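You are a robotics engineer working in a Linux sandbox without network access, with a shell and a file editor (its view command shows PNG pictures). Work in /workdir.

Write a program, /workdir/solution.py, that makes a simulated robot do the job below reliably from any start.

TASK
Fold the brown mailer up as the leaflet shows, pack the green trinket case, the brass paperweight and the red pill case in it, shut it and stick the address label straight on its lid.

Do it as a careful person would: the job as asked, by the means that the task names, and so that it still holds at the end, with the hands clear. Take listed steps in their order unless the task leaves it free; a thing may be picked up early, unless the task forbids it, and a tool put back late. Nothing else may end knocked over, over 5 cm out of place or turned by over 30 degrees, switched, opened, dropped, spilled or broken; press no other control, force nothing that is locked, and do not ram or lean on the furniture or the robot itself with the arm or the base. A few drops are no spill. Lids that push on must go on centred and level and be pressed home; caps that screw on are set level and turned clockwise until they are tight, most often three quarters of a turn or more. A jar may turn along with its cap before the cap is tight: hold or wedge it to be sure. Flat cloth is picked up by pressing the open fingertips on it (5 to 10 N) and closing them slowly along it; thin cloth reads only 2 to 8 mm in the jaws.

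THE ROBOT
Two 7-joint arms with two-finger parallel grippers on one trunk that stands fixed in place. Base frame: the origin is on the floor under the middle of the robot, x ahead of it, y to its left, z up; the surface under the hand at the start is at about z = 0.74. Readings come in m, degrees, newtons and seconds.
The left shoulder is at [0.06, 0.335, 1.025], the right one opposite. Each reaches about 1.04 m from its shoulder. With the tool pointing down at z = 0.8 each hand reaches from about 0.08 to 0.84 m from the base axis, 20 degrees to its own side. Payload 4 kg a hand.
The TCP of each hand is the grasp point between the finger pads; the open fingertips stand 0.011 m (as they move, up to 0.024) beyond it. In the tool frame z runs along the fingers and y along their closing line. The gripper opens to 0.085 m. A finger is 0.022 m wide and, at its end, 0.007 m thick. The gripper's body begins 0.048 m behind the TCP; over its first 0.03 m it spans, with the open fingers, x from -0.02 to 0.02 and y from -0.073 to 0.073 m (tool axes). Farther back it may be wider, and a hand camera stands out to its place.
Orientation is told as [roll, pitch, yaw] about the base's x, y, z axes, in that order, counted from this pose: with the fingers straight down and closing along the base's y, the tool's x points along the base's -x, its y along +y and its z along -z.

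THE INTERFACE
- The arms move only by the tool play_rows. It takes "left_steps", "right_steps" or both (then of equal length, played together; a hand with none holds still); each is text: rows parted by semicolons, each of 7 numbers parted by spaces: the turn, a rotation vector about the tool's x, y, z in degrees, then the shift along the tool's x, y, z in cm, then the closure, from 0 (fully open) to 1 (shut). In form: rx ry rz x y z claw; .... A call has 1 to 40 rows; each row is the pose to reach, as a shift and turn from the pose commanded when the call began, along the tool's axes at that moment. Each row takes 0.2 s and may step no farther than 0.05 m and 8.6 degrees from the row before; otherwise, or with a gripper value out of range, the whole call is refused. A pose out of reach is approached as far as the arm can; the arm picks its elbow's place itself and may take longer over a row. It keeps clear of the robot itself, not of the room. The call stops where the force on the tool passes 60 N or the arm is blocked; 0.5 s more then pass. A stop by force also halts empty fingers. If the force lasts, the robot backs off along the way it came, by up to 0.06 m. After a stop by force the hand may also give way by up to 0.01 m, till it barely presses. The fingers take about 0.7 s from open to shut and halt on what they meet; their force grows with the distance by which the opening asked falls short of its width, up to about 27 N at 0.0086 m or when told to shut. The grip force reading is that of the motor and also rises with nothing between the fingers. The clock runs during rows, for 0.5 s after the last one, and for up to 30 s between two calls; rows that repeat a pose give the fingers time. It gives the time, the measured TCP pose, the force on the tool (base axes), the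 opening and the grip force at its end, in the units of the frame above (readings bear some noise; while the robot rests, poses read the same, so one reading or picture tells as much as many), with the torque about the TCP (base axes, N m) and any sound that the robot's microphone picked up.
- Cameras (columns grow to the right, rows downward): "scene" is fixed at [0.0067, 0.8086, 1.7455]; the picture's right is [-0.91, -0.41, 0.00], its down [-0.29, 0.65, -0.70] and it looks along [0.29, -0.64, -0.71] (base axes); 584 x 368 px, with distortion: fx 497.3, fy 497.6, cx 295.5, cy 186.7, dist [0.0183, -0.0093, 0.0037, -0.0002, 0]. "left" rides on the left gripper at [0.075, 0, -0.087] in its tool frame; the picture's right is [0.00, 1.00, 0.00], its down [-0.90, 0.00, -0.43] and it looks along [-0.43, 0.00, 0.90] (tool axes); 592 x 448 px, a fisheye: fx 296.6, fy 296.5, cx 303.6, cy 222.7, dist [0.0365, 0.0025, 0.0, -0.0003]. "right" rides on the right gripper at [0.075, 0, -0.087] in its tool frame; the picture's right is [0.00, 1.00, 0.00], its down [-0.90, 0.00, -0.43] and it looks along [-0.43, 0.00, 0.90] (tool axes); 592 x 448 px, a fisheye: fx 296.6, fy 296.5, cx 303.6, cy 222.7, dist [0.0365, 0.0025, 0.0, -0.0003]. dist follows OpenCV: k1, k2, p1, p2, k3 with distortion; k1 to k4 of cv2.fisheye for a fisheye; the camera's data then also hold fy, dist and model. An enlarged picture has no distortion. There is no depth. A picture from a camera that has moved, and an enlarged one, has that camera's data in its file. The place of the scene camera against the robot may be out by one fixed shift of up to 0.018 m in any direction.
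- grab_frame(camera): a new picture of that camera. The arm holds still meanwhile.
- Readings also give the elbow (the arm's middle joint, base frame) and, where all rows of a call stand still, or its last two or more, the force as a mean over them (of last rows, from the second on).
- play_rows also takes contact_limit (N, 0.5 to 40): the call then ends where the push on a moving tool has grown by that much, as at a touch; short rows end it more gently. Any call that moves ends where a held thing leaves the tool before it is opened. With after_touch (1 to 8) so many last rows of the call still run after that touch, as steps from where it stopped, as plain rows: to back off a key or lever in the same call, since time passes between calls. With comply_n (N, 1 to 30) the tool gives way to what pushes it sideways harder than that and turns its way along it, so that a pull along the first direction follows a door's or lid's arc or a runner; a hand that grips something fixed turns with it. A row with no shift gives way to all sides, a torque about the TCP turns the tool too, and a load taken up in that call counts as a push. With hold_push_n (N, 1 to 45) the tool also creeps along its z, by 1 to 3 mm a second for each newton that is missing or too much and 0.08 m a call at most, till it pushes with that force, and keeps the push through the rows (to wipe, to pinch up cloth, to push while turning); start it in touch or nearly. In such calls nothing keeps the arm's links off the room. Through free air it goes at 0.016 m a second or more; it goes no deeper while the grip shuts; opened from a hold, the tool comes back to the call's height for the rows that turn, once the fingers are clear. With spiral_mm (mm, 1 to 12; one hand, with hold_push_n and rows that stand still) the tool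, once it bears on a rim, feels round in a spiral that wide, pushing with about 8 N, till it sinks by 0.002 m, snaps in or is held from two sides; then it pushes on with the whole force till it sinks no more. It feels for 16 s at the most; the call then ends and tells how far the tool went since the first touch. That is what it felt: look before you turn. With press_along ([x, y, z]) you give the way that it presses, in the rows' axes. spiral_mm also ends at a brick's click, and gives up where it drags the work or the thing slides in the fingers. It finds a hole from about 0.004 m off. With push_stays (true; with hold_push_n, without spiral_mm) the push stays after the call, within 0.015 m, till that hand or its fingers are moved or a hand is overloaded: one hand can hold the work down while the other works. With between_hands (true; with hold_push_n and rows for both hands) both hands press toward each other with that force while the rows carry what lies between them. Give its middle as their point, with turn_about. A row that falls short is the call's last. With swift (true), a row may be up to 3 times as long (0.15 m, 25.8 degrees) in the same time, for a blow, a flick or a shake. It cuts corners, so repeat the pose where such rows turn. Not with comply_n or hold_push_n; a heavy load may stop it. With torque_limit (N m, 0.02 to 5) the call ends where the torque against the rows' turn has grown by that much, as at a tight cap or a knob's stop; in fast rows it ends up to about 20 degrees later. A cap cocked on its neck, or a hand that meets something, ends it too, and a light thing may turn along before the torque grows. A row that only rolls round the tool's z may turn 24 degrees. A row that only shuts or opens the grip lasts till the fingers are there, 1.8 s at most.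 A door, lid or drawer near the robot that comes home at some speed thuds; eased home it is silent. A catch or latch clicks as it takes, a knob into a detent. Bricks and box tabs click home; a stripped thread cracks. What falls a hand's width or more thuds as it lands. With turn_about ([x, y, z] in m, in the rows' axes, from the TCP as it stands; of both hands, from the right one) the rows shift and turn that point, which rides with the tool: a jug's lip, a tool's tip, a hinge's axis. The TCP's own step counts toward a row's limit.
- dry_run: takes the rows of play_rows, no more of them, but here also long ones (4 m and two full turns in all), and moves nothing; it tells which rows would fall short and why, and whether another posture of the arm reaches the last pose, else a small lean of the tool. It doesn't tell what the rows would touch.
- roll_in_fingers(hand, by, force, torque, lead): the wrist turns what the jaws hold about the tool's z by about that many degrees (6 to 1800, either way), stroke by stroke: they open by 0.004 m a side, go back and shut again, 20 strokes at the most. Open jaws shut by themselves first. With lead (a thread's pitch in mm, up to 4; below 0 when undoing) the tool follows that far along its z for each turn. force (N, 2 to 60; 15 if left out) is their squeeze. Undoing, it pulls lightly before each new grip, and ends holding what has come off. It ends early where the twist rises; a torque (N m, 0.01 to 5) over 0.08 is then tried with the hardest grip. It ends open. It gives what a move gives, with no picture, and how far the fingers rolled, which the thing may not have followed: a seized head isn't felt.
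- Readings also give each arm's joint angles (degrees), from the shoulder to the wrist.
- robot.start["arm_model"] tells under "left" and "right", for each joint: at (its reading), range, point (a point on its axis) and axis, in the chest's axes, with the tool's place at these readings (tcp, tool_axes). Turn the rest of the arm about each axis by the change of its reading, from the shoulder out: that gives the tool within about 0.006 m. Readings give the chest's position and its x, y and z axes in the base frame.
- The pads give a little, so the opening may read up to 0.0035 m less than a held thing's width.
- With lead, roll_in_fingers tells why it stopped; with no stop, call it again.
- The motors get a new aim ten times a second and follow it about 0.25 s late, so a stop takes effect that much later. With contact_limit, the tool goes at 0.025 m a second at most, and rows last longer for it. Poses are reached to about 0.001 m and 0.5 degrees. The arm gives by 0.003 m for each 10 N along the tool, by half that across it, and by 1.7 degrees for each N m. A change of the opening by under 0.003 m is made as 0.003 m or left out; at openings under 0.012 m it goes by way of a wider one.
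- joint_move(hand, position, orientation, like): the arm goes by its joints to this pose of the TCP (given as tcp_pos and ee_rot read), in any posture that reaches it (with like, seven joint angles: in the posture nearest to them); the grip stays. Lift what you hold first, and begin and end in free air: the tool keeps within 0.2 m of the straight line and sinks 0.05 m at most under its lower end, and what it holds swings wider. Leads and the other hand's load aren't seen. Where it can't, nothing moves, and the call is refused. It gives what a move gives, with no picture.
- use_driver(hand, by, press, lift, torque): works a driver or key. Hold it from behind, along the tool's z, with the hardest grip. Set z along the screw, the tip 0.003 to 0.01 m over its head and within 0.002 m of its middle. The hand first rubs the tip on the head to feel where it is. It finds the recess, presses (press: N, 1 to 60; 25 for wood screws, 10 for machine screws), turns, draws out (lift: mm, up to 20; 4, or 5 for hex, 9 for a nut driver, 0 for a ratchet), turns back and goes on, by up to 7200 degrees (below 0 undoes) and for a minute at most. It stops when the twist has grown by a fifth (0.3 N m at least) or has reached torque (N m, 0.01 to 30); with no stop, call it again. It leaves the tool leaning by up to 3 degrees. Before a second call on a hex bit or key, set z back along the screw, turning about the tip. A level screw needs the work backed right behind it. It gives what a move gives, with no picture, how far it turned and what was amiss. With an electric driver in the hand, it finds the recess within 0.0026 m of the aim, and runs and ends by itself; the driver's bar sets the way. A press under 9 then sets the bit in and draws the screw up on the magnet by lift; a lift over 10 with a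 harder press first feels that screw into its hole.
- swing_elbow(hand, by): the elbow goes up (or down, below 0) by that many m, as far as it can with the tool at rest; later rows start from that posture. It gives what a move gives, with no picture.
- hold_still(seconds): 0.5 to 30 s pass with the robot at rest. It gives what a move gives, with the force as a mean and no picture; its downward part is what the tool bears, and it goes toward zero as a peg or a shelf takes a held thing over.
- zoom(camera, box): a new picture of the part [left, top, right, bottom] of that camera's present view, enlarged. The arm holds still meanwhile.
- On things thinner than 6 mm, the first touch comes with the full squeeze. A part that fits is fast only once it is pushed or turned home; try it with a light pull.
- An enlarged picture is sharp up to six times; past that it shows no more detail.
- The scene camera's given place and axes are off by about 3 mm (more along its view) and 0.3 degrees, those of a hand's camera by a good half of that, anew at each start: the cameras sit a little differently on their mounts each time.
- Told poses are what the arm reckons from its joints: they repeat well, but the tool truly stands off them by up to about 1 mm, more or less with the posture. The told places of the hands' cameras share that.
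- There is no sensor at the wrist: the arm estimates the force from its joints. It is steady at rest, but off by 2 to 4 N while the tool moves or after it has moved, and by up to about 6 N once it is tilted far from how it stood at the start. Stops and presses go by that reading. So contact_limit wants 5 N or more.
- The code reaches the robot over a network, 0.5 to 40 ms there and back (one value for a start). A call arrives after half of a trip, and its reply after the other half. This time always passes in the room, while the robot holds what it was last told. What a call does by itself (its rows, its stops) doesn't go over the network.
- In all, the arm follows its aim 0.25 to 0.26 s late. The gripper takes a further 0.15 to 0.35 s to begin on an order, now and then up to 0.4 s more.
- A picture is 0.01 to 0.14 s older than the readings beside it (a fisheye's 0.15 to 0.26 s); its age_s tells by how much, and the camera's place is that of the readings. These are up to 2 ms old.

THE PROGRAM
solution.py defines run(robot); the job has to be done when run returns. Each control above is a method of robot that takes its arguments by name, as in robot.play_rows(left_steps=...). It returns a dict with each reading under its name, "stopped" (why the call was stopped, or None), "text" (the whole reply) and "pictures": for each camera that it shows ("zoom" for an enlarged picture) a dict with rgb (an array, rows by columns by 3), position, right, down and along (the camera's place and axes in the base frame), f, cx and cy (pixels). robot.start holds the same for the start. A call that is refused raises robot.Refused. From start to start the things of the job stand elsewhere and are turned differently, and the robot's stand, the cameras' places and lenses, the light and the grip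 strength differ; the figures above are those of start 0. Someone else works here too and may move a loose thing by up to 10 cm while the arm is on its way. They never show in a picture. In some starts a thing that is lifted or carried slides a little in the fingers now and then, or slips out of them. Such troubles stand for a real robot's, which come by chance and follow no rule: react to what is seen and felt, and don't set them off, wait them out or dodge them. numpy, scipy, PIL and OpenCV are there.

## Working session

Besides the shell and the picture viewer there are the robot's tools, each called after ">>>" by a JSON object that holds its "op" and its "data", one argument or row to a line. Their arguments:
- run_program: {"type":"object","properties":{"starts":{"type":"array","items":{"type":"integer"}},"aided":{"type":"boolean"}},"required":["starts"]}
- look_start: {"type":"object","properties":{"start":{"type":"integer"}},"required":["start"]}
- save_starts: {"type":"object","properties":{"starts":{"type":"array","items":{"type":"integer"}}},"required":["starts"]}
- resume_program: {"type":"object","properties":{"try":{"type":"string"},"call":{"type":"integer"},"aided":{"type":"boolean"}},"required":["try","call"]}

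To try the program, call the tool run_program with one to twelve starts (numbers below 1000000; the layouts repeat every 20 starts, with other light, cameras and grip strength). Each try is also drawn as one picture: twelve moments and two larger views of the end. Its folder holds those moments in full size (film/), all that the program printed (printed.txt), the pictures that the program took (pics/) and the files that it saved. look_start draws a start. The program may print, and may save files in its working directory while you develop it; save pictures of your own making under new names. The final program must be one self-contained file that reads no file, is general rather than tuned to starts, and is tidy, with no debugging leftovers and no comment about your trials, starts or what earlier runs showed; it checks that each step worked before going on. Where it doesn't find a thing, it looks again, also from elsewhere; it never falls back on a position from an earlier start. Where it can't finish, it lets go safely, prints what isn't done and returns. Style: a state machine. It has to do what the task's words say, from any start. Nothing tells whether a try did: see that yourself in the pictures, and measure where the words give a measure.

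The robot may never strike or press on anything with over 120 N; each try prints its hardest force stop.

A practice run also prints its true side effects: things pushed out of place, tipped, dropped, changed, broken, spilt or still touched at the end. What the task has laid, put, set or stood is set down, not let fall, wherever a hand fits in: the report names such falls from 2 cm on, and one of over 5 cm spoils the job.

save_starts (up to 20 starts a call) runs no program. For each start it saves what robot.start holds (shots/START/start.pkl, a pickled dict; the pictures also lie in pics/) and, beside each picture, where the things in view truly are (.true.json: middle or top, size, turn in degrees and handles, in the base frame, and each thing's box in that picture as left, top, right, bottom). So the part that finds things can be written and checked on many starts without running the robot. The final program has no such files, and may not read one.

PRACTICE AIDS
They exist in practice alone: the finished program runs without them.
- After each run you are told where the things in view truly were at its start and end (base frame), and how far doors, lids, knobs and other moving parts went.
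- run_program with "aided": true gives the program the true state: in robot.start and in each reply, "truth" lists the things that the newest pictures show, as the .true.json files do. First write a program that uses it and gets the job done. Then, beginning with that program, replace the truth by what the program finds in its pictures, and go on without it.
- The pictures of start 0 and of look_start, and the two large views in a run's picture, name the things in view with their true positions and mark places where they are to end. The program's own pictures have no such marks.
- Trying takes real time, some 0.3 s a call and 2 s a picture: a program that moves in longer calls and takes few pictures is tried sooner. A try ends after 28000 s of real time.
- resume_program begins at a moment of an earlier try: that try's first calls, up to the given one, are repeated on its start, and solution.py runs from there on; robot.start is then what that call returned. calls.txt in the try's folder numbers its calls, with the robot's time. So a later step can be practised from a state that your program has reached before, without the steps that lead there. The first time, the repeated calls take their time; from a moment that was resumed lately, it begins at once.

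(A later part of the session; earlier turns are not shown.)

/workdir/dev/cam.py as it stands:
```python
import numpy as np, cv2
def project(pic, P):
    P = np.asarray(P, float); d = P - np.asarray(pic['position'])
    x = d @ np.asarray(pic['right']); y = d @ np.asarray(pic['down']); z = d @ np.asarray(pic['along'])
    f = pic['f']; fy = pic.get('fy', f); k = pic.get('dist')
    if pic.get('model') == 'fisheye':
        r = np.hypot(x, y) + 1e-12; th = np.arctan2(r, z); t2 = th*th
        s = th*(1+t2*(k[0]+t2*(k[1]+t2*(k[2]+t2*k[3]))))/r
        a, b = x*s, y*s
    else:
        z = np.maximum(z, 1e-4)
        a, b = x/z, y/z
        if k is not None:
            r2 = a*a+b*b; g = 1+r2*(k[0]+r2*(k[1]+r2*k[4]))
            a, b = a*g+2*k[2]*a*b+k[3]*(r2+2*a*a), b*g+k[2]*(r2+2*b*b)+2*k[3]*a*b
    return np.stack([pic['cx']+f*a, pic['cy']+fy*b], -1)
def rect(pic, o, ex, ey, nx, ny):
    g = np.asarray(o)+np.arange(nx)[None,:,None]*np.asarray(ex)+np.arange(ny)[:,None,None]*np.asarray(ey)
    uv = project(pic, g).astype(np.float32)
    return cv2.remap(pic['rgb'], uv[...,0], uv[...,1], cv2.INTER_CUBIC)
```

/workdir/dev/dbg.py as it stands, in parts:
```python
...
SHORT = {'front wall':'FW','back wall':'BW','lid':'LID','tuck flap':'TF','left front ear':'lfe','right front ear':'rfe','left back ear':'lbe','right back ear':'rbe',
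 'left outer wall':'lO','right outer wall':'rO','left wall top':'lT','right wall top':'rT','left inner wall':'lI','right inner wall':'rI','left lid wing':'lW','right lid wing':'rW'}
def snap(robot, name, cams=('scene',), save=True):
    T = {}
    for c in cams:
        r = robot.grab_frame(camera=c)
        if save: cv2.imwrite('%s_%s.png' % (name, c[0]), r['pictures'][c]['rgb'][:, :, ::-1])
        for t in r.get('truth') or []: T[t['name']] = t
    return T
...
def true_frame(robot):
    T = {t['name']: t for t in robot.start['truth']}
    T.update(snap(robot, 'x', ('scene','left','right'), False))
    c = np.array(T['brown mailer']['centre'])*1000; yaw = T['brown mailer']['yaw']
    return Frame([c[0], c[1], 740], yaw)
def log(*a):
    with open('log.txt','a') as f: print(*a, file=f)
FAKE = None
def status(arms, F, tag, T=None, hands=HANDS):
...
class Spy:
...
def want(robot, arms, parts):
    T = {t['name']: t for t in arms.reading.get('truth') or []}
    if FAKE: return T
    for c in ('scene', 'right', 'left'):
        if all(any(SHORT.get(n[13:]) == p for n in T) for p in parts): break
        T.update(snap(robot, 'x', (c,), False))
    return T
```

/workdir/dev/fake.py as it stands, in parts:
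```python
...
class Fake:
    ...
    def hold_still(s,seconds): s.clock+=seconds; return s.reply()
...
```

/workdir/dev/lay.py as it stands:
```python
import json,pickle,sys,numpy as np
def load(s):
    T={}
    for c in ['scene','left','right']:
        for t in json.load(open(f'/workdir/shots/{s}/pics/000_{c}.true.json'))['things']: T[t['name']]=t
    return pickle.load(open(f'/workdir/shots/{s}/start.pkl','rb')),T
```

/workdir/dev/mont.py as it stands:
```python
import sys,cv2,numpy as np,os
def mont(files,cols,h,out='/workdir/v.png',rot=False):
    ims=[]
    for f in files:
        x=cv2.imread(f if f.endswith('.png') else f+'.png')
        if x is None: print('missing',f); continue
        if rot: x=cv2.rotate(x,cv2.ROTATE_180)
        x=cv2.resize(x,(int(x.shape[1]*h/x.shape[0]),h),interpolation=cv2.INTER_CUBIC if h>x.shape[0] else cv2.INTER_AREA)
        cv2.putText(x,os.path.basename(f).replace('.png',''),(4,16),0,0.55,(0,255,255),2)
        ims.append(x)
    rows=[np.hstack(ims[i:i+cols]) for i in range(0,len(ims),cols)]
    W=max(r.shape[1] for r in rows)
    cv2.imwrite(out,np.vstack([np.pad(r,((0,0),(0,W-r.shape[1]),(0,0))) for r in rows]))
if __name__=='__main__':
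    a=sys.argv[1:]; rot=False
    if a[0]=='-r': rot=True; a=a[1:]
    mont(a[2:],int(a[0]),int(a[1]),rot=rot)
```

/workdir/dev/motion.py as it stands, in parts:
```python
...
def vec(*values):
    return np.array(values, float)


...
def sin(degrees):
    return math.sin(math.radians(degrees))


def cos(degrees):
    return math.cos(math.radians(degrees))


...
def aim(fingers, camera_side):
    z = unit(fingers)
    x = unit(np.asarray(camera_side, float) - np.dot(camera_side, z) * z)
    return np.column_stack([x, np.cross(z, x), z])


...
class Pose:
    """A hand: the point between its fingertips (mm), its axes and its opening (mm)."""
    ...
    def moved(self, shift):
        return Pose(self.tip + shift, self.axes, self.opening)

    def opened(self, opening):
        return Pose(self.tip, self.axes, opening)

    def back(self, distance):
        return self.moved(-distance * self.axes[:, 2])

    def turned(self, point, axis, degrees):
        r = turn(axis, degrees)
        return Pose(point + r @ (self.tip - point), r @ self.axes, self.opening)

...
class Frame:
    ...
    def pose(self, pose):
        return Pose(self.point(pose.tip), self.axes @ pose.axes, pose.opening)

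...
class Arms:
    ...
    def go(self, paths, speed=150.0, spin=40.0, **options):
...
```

```bash
cd /workdir
cat > dev/e1.py <<'E'

def run(robot):
    robot = Spy(robot)
    A = Arms(robot); F = true_frame(robot); P = lambda *a: F.pose(Pose(*a))
    def st(tag, pic=False, hands=('right',), parts=('FW',)):
        if pic: snap(robot, tag, ('scene','right'))
        T = want(robot, A, parts)
        status(A, F, tag, T, hands)
        return T
    def wait(s):
        while s > 0: A.reading = robot.hold_still(seconds=min(s,30)); s -= 30
    exp = {482:'lift', 332:'law'}[round(F.origin[0])]
    hold = aim(vec(sin(40),0,-cos(40)), X)
    down = aim(-Z, -Y)
    if exp == 'law':
        hp, w = vec(0,45,0), 40
        u = 32
        f = lambda v, z: P(vec(u, v-11, z), down if v < -80 else aim(vec(-sin(20),0,-cos(20)), -Y), 0)
        arc = lambda r, a: f(-56.5-r*cos(a), r*sin(a)-7)
        A.go({'left': [P(hp+Z*100, hold, w), P(hp+Z*12, hold, w)], 'right': [f(-122, 100), f(-122, 5)]}, speed=200)
        A.go({'left': P(hp-Z*2, hold, w), 'right': [f(-120, -7), f(-108, -7)]}, speed=30)
        A.go({'right': [arc(51.5, a) for a in (10,20,30,40,50,62)]}, speed=60)
        A.go({'right': [f(-125, 46), f(-122, 6), f(-95, 16), f(-75, 35), f(-58,35), f(-30,32)]}, speed=100); st('f')
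        import time
        for s in (10, 20, 40):
            t0 = time.time(); wait(s); st('held%d'%s); log('real', time.time()-t0)
            A.go({'right': f(-105, 35)}, speed=150); st('rel')
            if s < 40: A.go({'right': f(-30, 32)}, speed=150)
        wait(15); st('later')
    if exp == 'lift':
        hp, w = vec(0,35,0), 40
        axes, bite, dz = aim(-Z,-X), 12, -1.5
        f = lambda v, z: P(vec(25, v-7, z), axes, 0)
        arc = lambda a: f(-56.5-(58-bite)*cos(a), (58-bite*(1-a/120))*sin(a)+dz)
        A.go({'left': [P(hp+Z*100, hold, w), P(hp+Z*12, hold, w)], 'right': [f(-122,100), f(-121,5)]}, speed=200)
        A.go({'left': P(hp-Z*5, hold, w), 'right': [f(-120, dz), f(-120, dz), arc(0)]}, speed=30); st('bite')
        A.go({'right': [arc(a) for a in (10,20,32,45,60)]}, speed=100); st('l60')
        A.go({'right': [f(-125, 46)]}, speed=100); st('rel')
        f = lambda v, z: P(vec(32, v-11, z), down if v < -80 else aim(vec(-sin(20),0,-cos(20)), -Y), 0)
        A.go({'right': [f(-124, 6), f(-95, 16), f(-75, 35), f(-58,35), f(-30,32)]}, speed=100, spin=42); wait(5); st('f')
        A.go({'right': [f(-105,35), P(vec(220,0,120), down, 0)], 'left': [P(hp, hold, w), P(hp+Z*110, hold, w)]}, speed=150); T = st('rel')
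        a = 78 if FAKE else T['brown mailer front wall']['now']
        d = vec(0,-cos(a),sin(a)); h = vec(-40,-56.5,1)
        g = Pose(h+d*28, aim(-d, X), 30)
        A.go({'left': [F.pose(g.back(70)), F.pose(g)]}, speed=150)
        g = g.opened(0); A.go({'left': [F.pose(g)]*3}, speed=150); st('pinch', False, ('left',))
        def zs(T): log('   z', {SHORT[k[13:]]: round(v['centre'][2]*1000-740) for k, v in T.items() if k[13:] in SHORT})
        for tilt in (0, 15, 30):
            A.go({'left': F.pose(g.turned(h, X, tilt).moved(Z*50))}, speed=80); zs(st('t%d'%tilt, tilt==30, ('left',), ('FW','LID','BW')))
E
cat dev/motion.py dev/dbg.py dev/e1.py > solution.py; python3 dev/fake.py 15 3
```

```text
15 t=27 [tab:l=2] bite+[tab:l=2] l60+[tab:l=2] rel+[tab:l=2]
3 t=101 
```

>>> {"op": "run_program", "data": {
  "starts": [3,15],
  "aided": true
}}

```text
start 3: the program ran to its end; ended at 105 s after 17 calls; force stops 0; side effects: order box is still touched; order box back is still touched; picture: runs/011_start3/film.png
truly, at the start (base frame, m): brown mailer middle [0.332, 0.047, 0.741], turned -92.0 degrees; green trinket case middle [0.315, -0.329, 0.748], turned -136.0 degrees; brown mailer inside top [0.336, 0.047, 0.743], turned -92.0 degrees; brass paperweight middle [0.491, -0.197, 0.748], turned -27.0 degrees; red pill case middle [0.426, -0.308, 0.749], turned 145.0 degrees; address label middle [0.465, 0.299, 0.815], turned -53.0 degrees; brown mailer lid middle [0.502, 0.04, 0.741], turned to -0.0 degrees (shut 90.0, open 0.0); brown mailer tuck flap middle [0.582, 0.036, 0.741], turned to -0.0 degrees (shut 90.0, open 0.0); brown mailer left lid wing middle [0.507, 0.153, 0.741], turned to 0.0 degrees (shut 90.0, open 0.0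); brown mailer back wall middle [0.418, 0.043, 0.741], turned to -0.0 degrees (shut 90.0, open 0.0); brown mailer left back ear middle [0.422, 0.168, 0.741], turned to 0.0 degrees (shut 90.0, open 0.0); brown mailer right lid wing middle [0.498, -0.073, 0.741], turned to 0.0 degrees (shut 90.0, open 0.0); mailer leaflet middle [0.811, 0.137, 0.873], turned -97.0 degrees; brown mailer right back ear middle [0.411, -0.081, 0.741], turned to 0.0 degrees (shut 90.0, open 0.0); brown mailer left outer wall middle [0.338, 0.18, 0.741], turned to -0.0 degrees (shut 90.0, open 0.0); label dispenser middle [0.524, 0.344, 0.782], turned -53.0 degrees
truly, at the end (base frame, m): brown mailer middle [0.337, 0.046, 0.741], turned -91.0 degrees; green trinket case middle [0.315, -0.329, 0.748], turned -136.0 degrees; brown mailer inside top [0.341, 0.046, 0.743], turned -91.0 degrees; brass paperweight middle [0.491, -0.197, 0.748], turned -27.0 degrees; red pill case middle [0.426, -0.308, 0.749], turned 145.0 degrees; address label middle [0.465, 0.299, 0.815], turned -53.0 degrees; brown mailer back wall middle [0.423, 0.044, 0.741], turned to 0.0 degrees (shut 90.0, open 0.0); brown mailer front wall middle [0.273, 0.047, 0.769], turned to 73.7 degrees (shut 90.0, open 0.0); brown mailer right front ear middle [0.27, -0.077, 0.768], turned to 0.0 degrees (shut 90.0, open 0.0); brown mailer left back ear middle [0.424, 0.169, 0.742], turned to 0.1 degrees (shut 90.0, open 0.0); brown mailer left outer wall middle [0.34, 0.178, 0.742], turned to 0.6 degrees (shut 90.0, open 0.0); brown mailer lid middle [0.507, 0.042, 0.742], turned to -0.0 degrees (shut 90.0, open 0.0); brown mailer right back ear middle [0.418, -0.081, 0.742], turned to 0.2 degrees (shut 90.0, open 0.0); brown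 mailer right outer wall middle [0.334, -0.087, 0.742], turned to 0.2 degrees (shut 90.0, open 0.0); brown mailer left front ear middle [0.276, 0.172, 0.768], turned to 0.0 degrees (shut 90.0, open 0.0); brown mailer left wall top middle [0.341, 0.211, 0.742], turned to -0.1 degrees (shut 90.0, open 0.0)
truly, parts that move: brown mailer lid turns from 90 (shut) to 0 (open) degrees: -0 at the start, -0 to 0.1 on the way, -0 at the end; brown mailer tuck flap turns from 90 (shut) to 0 (open) degrees: -0 at the start, -0 to -0 on the way, -0 at the end; brown mailer left lid wing turns from 90 (shut) to 0 (open) degrees: 0 at the start, 0 to 0 on the way, 0 at the end; brown mailer back wall turns from 90 (shut) to 0 (open) degrees: -0 at the start, -0 to -0 on the way, 0 at the end; brown mailer left back ear turns from 90 (shut) to 0 (open) degrees: 0 at the start, 0 to 0.1 on the way, 0.1 at the end; brown mailer right lid wing turns from 90 (shut) to 0 (open) degrees: 0 at the start, 0 to 0 on the way, 0 at the end; brown mailer right back ear turns from 90 (shut) to 0 (open) degrees: 0 at the start, 0 to 0.3 on the way, 0.2 at the end; brown mailer left outer wall turns from 90 (shut) to 0 (open) degrees: -0 at the start, -0 to 0.9 on the way, 0.6 at the end

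start 15: the program ran to its end; ended at 32 s after 26 calls; force stops 0; side effects: order box front is still touched; picture: runs/011_start15/film.png
truly, at the start (base frame, m): brown mailer middle [0.482, 0.016, 0.741], turned -90.0 degrees; green trinket case middle [0.529, -0.37, 0.748], turned -72.0 degrees; brown mailer inside top [0.486, 0.016, 0.743], turned -90.0 degrees; brass paperweight middle [0.67, -0.165, 0.748], turned -21.0 degrees; red pill case middle [0.392, -0.294, 0.749], turned -93.0 degrees; address label middle [0.564, 0.278, 0.815], turned -63.0 degrees; brown mailer right inner wall middle [0.481, -0.18, 0.741], turned to 0.0 degrees (shut 90.0, open 0.0); brown mailer left back ear middle [0.566, 0.141, 0.741], turned to 0.0 degrees (shut 90.0, open 0.0); brown mailer right wall top middle [0.481, -0.149, 0.741], turned to 0.0 degrees (shut 90.0, open 0.0); brown mailer left outer wall middle [0.482, 0.149, 0.741], turned to -0.0 degrees (shut 90.0, open 0.0); brown mailer left wall top middle [0.482, 0.181, 0.741], turned to 0.0 degrees (shut 90.0, open 0.0); brown mailer back wall middle [0.567, 0.016, 0.741], turned to -0.0 degrees (shut 90.0, open 0.0); brown mailer right outer wall middle [0.481, -0.116, 0.741], turned to -0.0 degrees (shut 90.0, open 0.0); brown mailer left inner wall middle [0.483, 0.213, 0.741], turned to 0.0 degrees (shut 90.0, open 0.0); brown mailer left lid wing middle [0.652, 0.129, 0.741], turned to 0.0 degrees (shut 90.0, open 0.0); brown mailer right back ear middle [0.565, -0.109, 0.741], turned to 0.0 degrees (shut 90.0, open 0.0)
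truly, at the end (base frame, m): brown mailer middle [0.489, 0.034, 0.788], turned -79.0 degrees; green trinket case middle [0.529, -0.37, 0.748], turned -72.0 degrees; brown mailer inside top [0.493, 0.035, 0.79], turned -79.0 degrees; brass paperweight middle [0.67, -0.165, 0.748], turned -21.0 degrees; red pill case middle [0.392, -0.294, 0.749], turned -93.0 degrees; address label middle [0.564, 0.278, 0.815], turned -63.0 degrees; brown mailer front wall middle [0.411, 0.017, 0.8], turned to 38.9 degrees (shut 90.0, open 0.0); brown mailer right front ear middle [0.437, -0.104, 0.782], turned to 0.6 degrees (shut 90.0, open 0.0); brown mailer left front ear middle [0.388, 0.138, 0.817], turned to 0.0 degrees (shut 90.0, open 0.0); brown mailer right outer wall middle [0.515, -0.095, 0.769], turned to 0.6 degrees (shut 90.0, open 0.0); brown mailer left outer wall middle [0.464, 0.163, 0.807], turned to 0.5 degrees (shut 90.0, open 0.0); brown mailer right wall top middle [0.521, -0.126, 0.765], turned to 1.3 degrees (shut 90.0, open 0.0); brown mailer left wall top middle [0.457, 0.194, 0.811], turned to -0.1 degrees (shut 90.0, open 0.0); brown mailer right inner wall middle [0.528, -0.157, 0.763], turned to 1.3 degrees (shut 90.0, open 0.0); brown mailer left inner wall middle [0.451, 0.225, 0.816], turned to -0.0 degrees (shut 90.0, open 0.0); brown mailer back wall middle [0.573, 0.05, 0.793], turned to -0.3 degrees (shut 90.0, open 0.0)
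truly, parts that move: brown mailer right inner wall turns from 90 (shut) to 0 (open) degrees: 0 at the start, 0 to 4.4 on the way, 1.3 at the end; brown mailer left back ear turns from 90 (shut) to 0 (open) degrees: 0 at the start, 0 to 0.1 on the way, 0.1 at the end; brown mailer right wall top turns from 90 (shut) to 0 (open) degrees: 0 at the start, 0 to 7.1 on the way, 1.3 at the end; brown mailer left outer wall turns from 90 (shut) to 0 (open) degrees: -0 at the start, -0 to 0.8 on the way, 0.5 at the end; brown mailer left wall top turns from 90 (shut) to 0 (open) degrees: 0 at the start, -0.1 to 0 on the way, -0.1 at the end; brown mailer back wall turns from 90 (shut) to 0 (open) degrees: -0 at the start, -0.3 to -0 on the way, -0.3 at the end; brown mailer right outer wall turns from 90 (shut) to 0 (open) degrees: -0 at the start, -0 to 2.6 on the way, 0.6 at the end; brown mailer left inner wall turns from 90 (shut) to 0 (open) degrees: 0 at the start, 0 to 0 on the way, -0 at the end
```

```bash
cd /workdir; for s in 3 15; do cat runs/011_start$s/log.txt | cut -c1-200; done
```

```text
#7 f t=11 R[31.8 -44.2 31.1] e[-0.2 -3.2 -0.9] F[0.8 -7. 0.8] FW=125 lO=1 |336,46,741 y-92 t0
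#8 held10 t=22 R[31.9 -43.2 32. ] e[-0.1 -2.2 0. ] F[-1.6 -4.7 0.8] FW=125 lO=1 |337,46,741 y-92 t0
real 24.464750051498413
#9 rel t=23 R[32.3 -115. 35.1] e[0.3 1. 0.1] F[0.8 2.4 1.9] FW=74 lO=1 |337,46,741 y-92 t0
#11 held20 t=45 R[31.7 -43.2 32.1] e[-0.3 -2.2 0.1] F[-2. -3.9 1.4] FW=125 lO=1 |337,46,741 y-91 t0
real 53.065353870391846
#12 rel t=46 R[32. -116. 35.1] e[-0. 0. 0.1] F[-0.4 1.7 1.9] FW=74 lO=1 |337,46,741 y-91 t0
#15 held40 t=88 R[32.2 -43. 32.3] e[0.2 -2. 0.3] F[0.2 -4.2 2.9] FW=125 lO=1 |337,46,741 y-91 t0
real 107.60373711585999
#16 rel t=90 R[32. -115.3 35.1] e[-0. 0.7 0.1] F[0. 1.5 -0.2] FW=74 lO=1 |337,46,741 y-91 t0
#17 later t=105 R[32. -115.5 35.2] e[0. 0.5 0.2] F[-1.2 2.2 1.4] FW=74 lO=1 |337,46,741 y-91 t0
#5 bite t=6 R[25.8 -117.2 -0.3] e[0.8 -7.7 1.2] F[0.7 -10.4 6.2]  |484,16,741 y-90 t0
#6 l60 t=7 R[26.8 -93.5 44.1] e[1.8 -7. 0.5] F[2.4 -10. 5.9] FW=50 |486,16,741 y-89 t0
#7 rel t=8 R[25.5 -131.9 46.5] e[0.5 0.1 0.5] F[-1.5 1. 0.8] FW=20 |486,16,741 y-89 t0
#9 f t=18 R[31.6 -45.2 31.8] e[-0.4 -4.2 -0.2] F[-3.4 -5.4 1. ] FW=116 lO=1 |491,16,741 y-89 t0
   #10 play_rows ['stopped in row 6 (left hand): the held thing left the tool; the commanded pose is now the measured one']
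#10 rel t=20 R[92.2 -78.9 62.5] e[0. 0. 0.] F[-2.3 1.4 0.6] FW=66 |490,16,742 y-89 t0
#12 pinch t=25 L[-39.4 -67.2 28.7] e[0.6 0.7 2.1] F[0.9 1.7 6. ] w2.7 FW=65 |484,14,741 y-90 t0
#16 t0 t=26 L[-41.7 -71.3 75.3] e[-1.7 -3.4 -1.3] F[0.8 -4.9 -8.4] w3.7 FW=66 rbe=1 rO=2 rT=7 rI=4 |482,30,778 y-87 t14
   z {'FW': 64, 'rfe': 33, 'lfe': 93, 'rO': 8, 'lO': 71, 'rT': 2, 'lT': 79, 'rI': 1, 'BW': 38, 'lI': 86, 'rbe': 9}
   #17 play_rows ['the left forearm leant on something, up to 71 N', 'hardest press of base, trunk or arm so far: 69 N', "stopped in row 2 (left hand): the arm was blocked (forearm on the robot's body
#20 t15 t=30 L[-46.8 -71.2 77.1] e[0. 0. 0.] F[1.2 -1.2 -4.5] w3.1 FW=49 rO=3 rT=3 rI=3 |490,42,782 y-82 t13
   z {'FW': 67, 'rfe': 38, 'rO': 14, 'lO': 72, 'rT': 8, 'lT': 79, 'rI': 6, 'lI': 86, 'BW': 38, 'lbe': 65, 'lfe': 94}
   #21 play_rows ['the left forearm leant on something, up to 45 N', 'hardest press of base, trunk or arm so far: 69 N']
#26 t30 t=32 L[-37.9 -80.1 67. ] e[2.1 -1. -0.4] F[2.3 2.8 0.9] w3.1 FW=39 rfe=1 rO=1 rT=1 rI=1 |489,34,788 y-79 t9
   z {'FW': 60, 'rfe': 42, 'lfe': 77, 'rO': 29, 'lO': 67, 'rT': 25, 'lT': 71, 'rI': 23, 'lI': 76, 'BW': 53}
```

```bash
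cd /workdir
grep -h "17 play" runs/011_start15/log.txt; ls runs/011_start15/film; python3 dev/mont.py 2 450 runs/011_start15/t30_s runs/011_start15/t30_r runs/011_start15/film/$(ls runs/011_start15/film | sed -n 10p) runs/011_start15/film/$(ls runs/011_start15/film | sed -n 11p)
```

```text
   #17 play_rows ['the left forearm leant on something, up to 71 N', 'hardest press of base, trunk or arm so far: 69 N', "stopped in row 2 (left hand): the arm was blocked (forearm on the robot's body); the commanded pose is now the measured one"]
00_0s.png
01_0s.png
02_6s.png
03_13s.png
04_18s.png
05_25s.png
06_25s.png
07_26s.png
08_29s.png
09_32s.png
10_32s.png
11_32s.png
```

View /workdir/v.png

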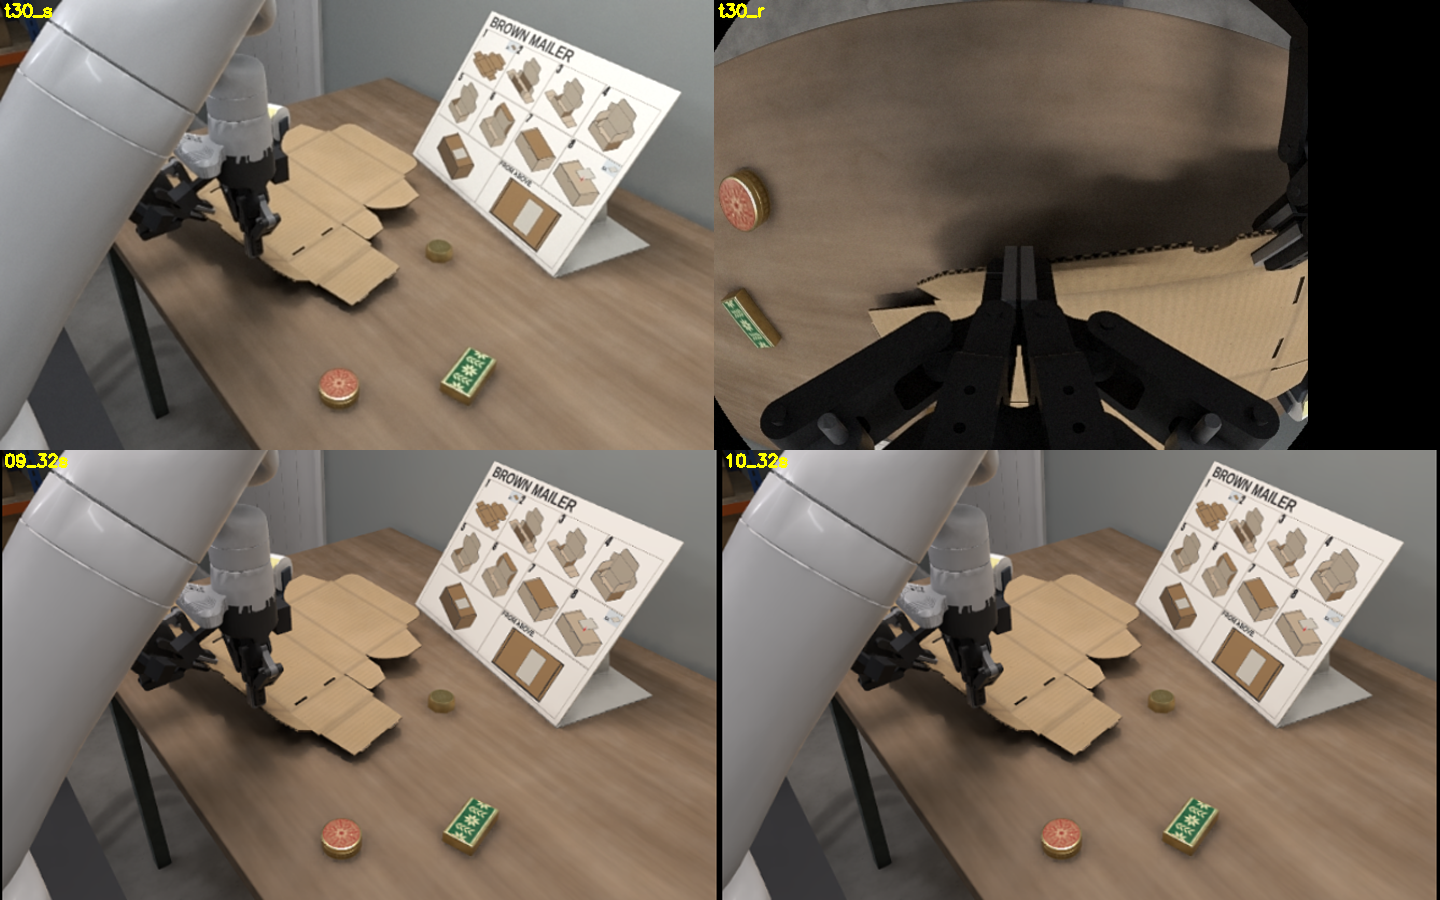

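View /workdir/runs/011_start15/film.png

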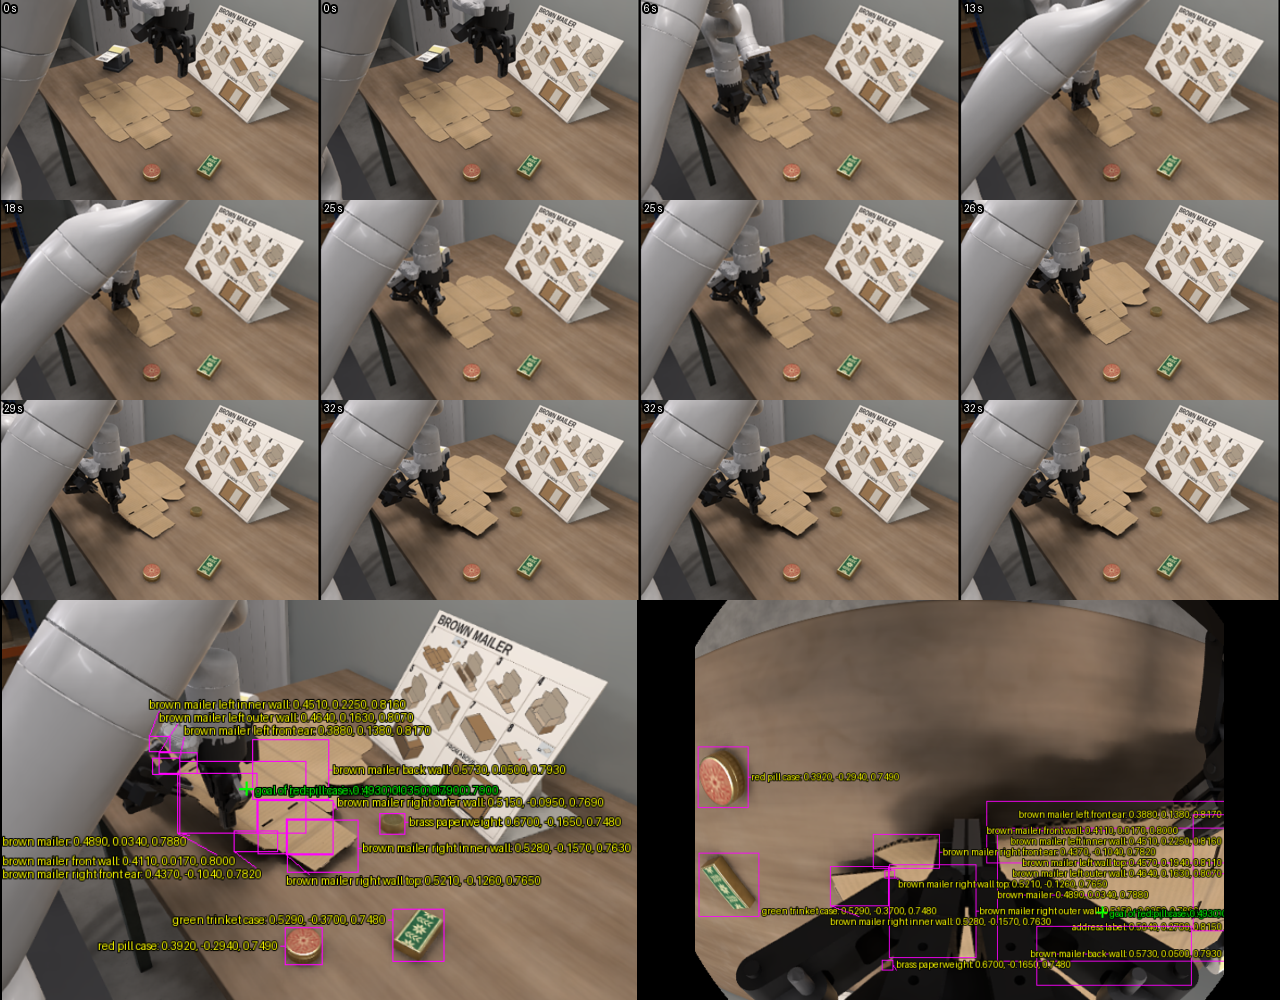

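```bash
cd /workdir; cat runs/011_start15/calls.txt | cut -c1-200 | tail -12; python3 dev/mont.py 4 260 $(for s in 0 1 2 4 5 7 8 9 10 11 12 13 14 16 17 19; do cp shots/$s/pics/000_scene.png /tmp/s$s.png; echo /tmp/s$s; done); cp v.png v1.png
```

```text
15 26.2 s grab_frame
16 26.2 s grab_frame
17 29.5 s play_rows
18 29.5 s grab_frame
19 29.5 s grab_frame
20 29.5 s grab_frame
21 32.0 s play_rows
22 32.0 s grab_frame
23 32.0 s grab_frame
24 32.1 s grab_frame
25 32.1 s grab_frame
26 32.1 s grab_frame
```

View /workdir/v1.png

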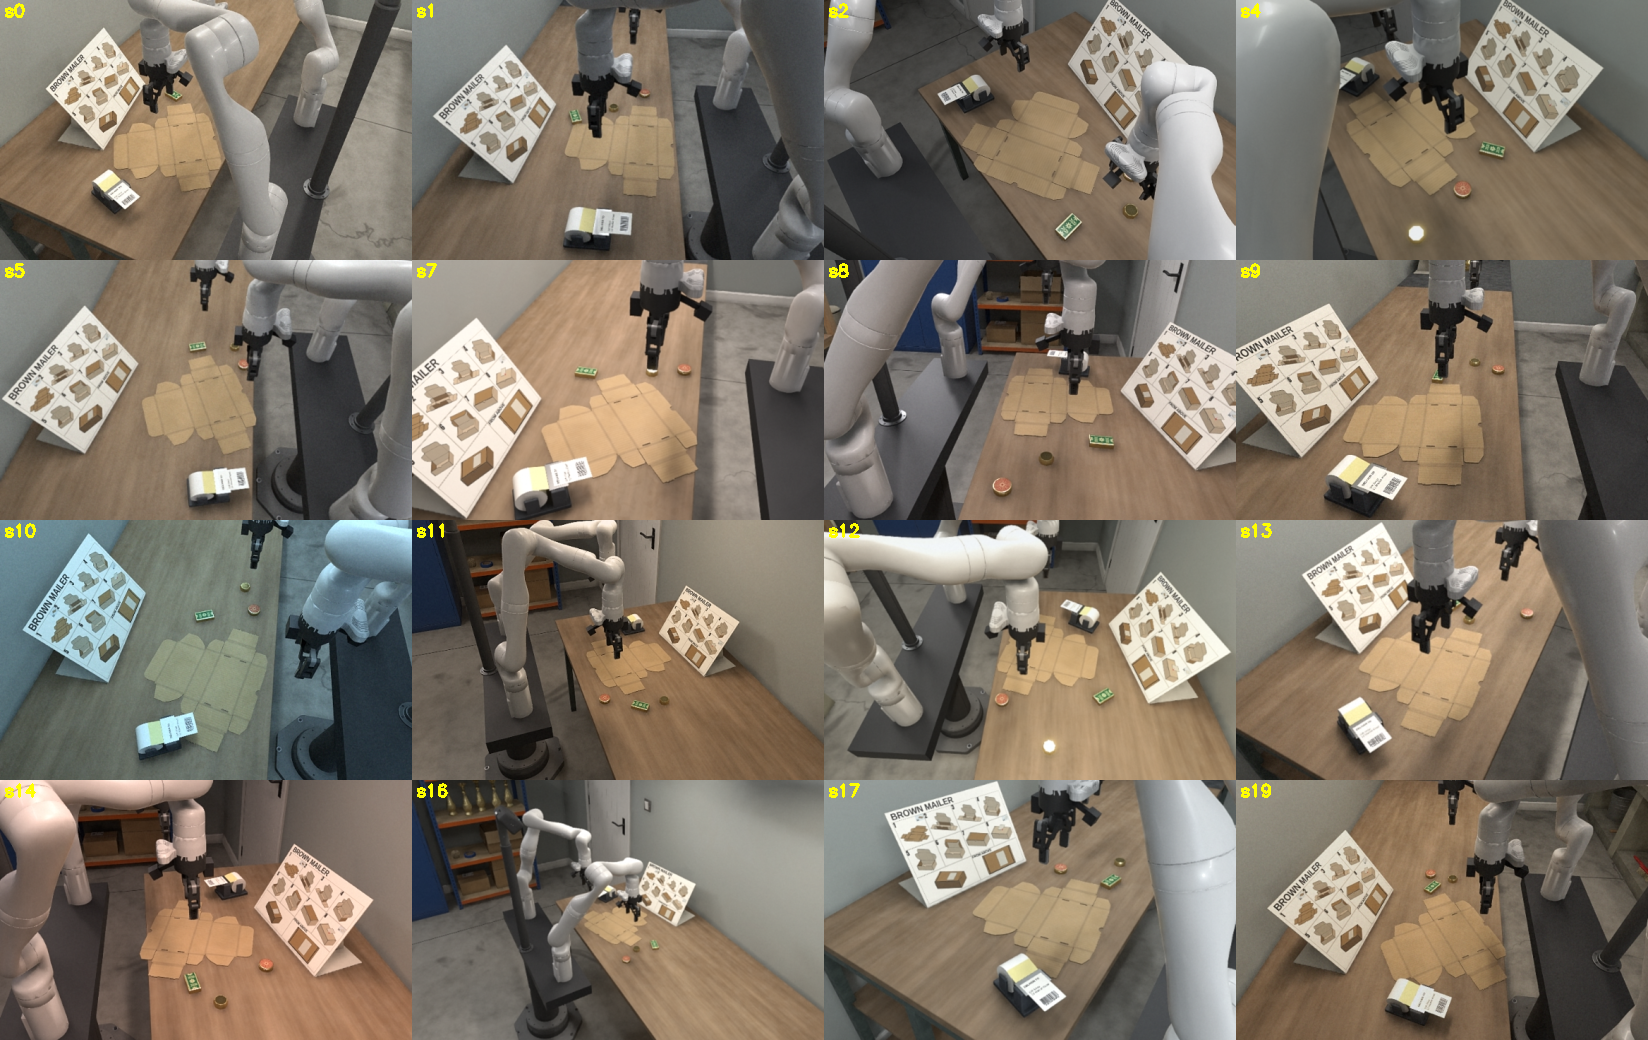

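```bash
cd /workdir
python3 - <<'E'
import sys; sys.path.insert(0,'dev')
from lay import load
from cam import *
import numpy as np, cv2
ims=[]
for s in range(20):
    st,T=load(s)
    im=rect(st['pictures']['scene'],[0.95,0.6,0.74],[0,-0.004,0],[-0.004,0,0],350,200)[:,:,::-1].copy()
    for x in (0.2,0.3,0.4,0.7):
        r=int((0.95-x)/0.004); im[r,::4]=(0,255,255)
    for y in (0,-0.5,-0.7): im[::4,int((0.6-y)/0.004)]=(0,255,255)
    cv2.putText(im,str(s),(2,16),0,0.6,(0,255,255),2); ims.append(im)
cv2.imwrite('v.png',np.vstack([np.hstack(ims[i:i+5]) for i in range(0,20,5)]))
st,T=load(3)
for k in ('brown mailer left lid wing','brown mailer tuck flap','brown mailer lid','brown mailer left back ear','address label','brown mailer inside'): print(T.get(k))
E
```

```text
{'name': 'brown mailer left lid wing', 'centre': [0.507, 0.153, 0.741], 'handles': [[0.52, 0.172, 0.741]], 'moves': 'turns', 'axis': [1.0, -0.04, 0.0], 'pivot': [0.504, 0.132, 0.741], 'now': 0.0, 'shut_open': [90.0, 0.0], 'box': [567, 99, 607, 176]}
{'name': 'brown mailer tuck flap', 'centre': [0.582, 0.036, 0.741], 'handles': [[0.599, 0.036, 0.741]], 'moves': 'turns', 'axis': [-0.04, -1.0, 0.0], 'pivot': [0.556, 0.037, 0.741], 'now': -0.0, 'shut_open': [90.0, 0.0], 'box': [479, 160, 575, 206]}
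{'name': 'brown mailer lid', 'centre': [0.502, 0.04, 0.741], 'moves': 'turns', 'axis': [-0.04, -1.0, 0.0], 'pivot': [0.447, 0.042, 0.741], 'now': -0.0, 'shut_open': [90.0, 0.0], 'box': [471, 66, 602, 179]}
{'name': 'brown mailer left back ear', 'centre': [0.422, 0.168, 0.741], 'handles': [[0.419, 0.188, 0.741]], 'moves': 'turns', 'axis': [1.0, -0.04, 0.0], 'pivot': [0.423, 0.143, 0.741], 'now': 0.0, 'shut_open': [90.0, 0.0], 'box': [586, 63, 626, 115]}
{'name': 'address label', 'centre': [0.465, 0.299, 0.815], 'size': [0.06, 0.084, 0.0], 'yaw': -53.0, 'tilt': 0, 'foot_top_z': [0.814, 0.816]}
{'name': 'brown mailer inside', 'top': [0.336, 0.047, 0.743], 'size': [0.162, 0.086], 'yaw': -92.0}
```

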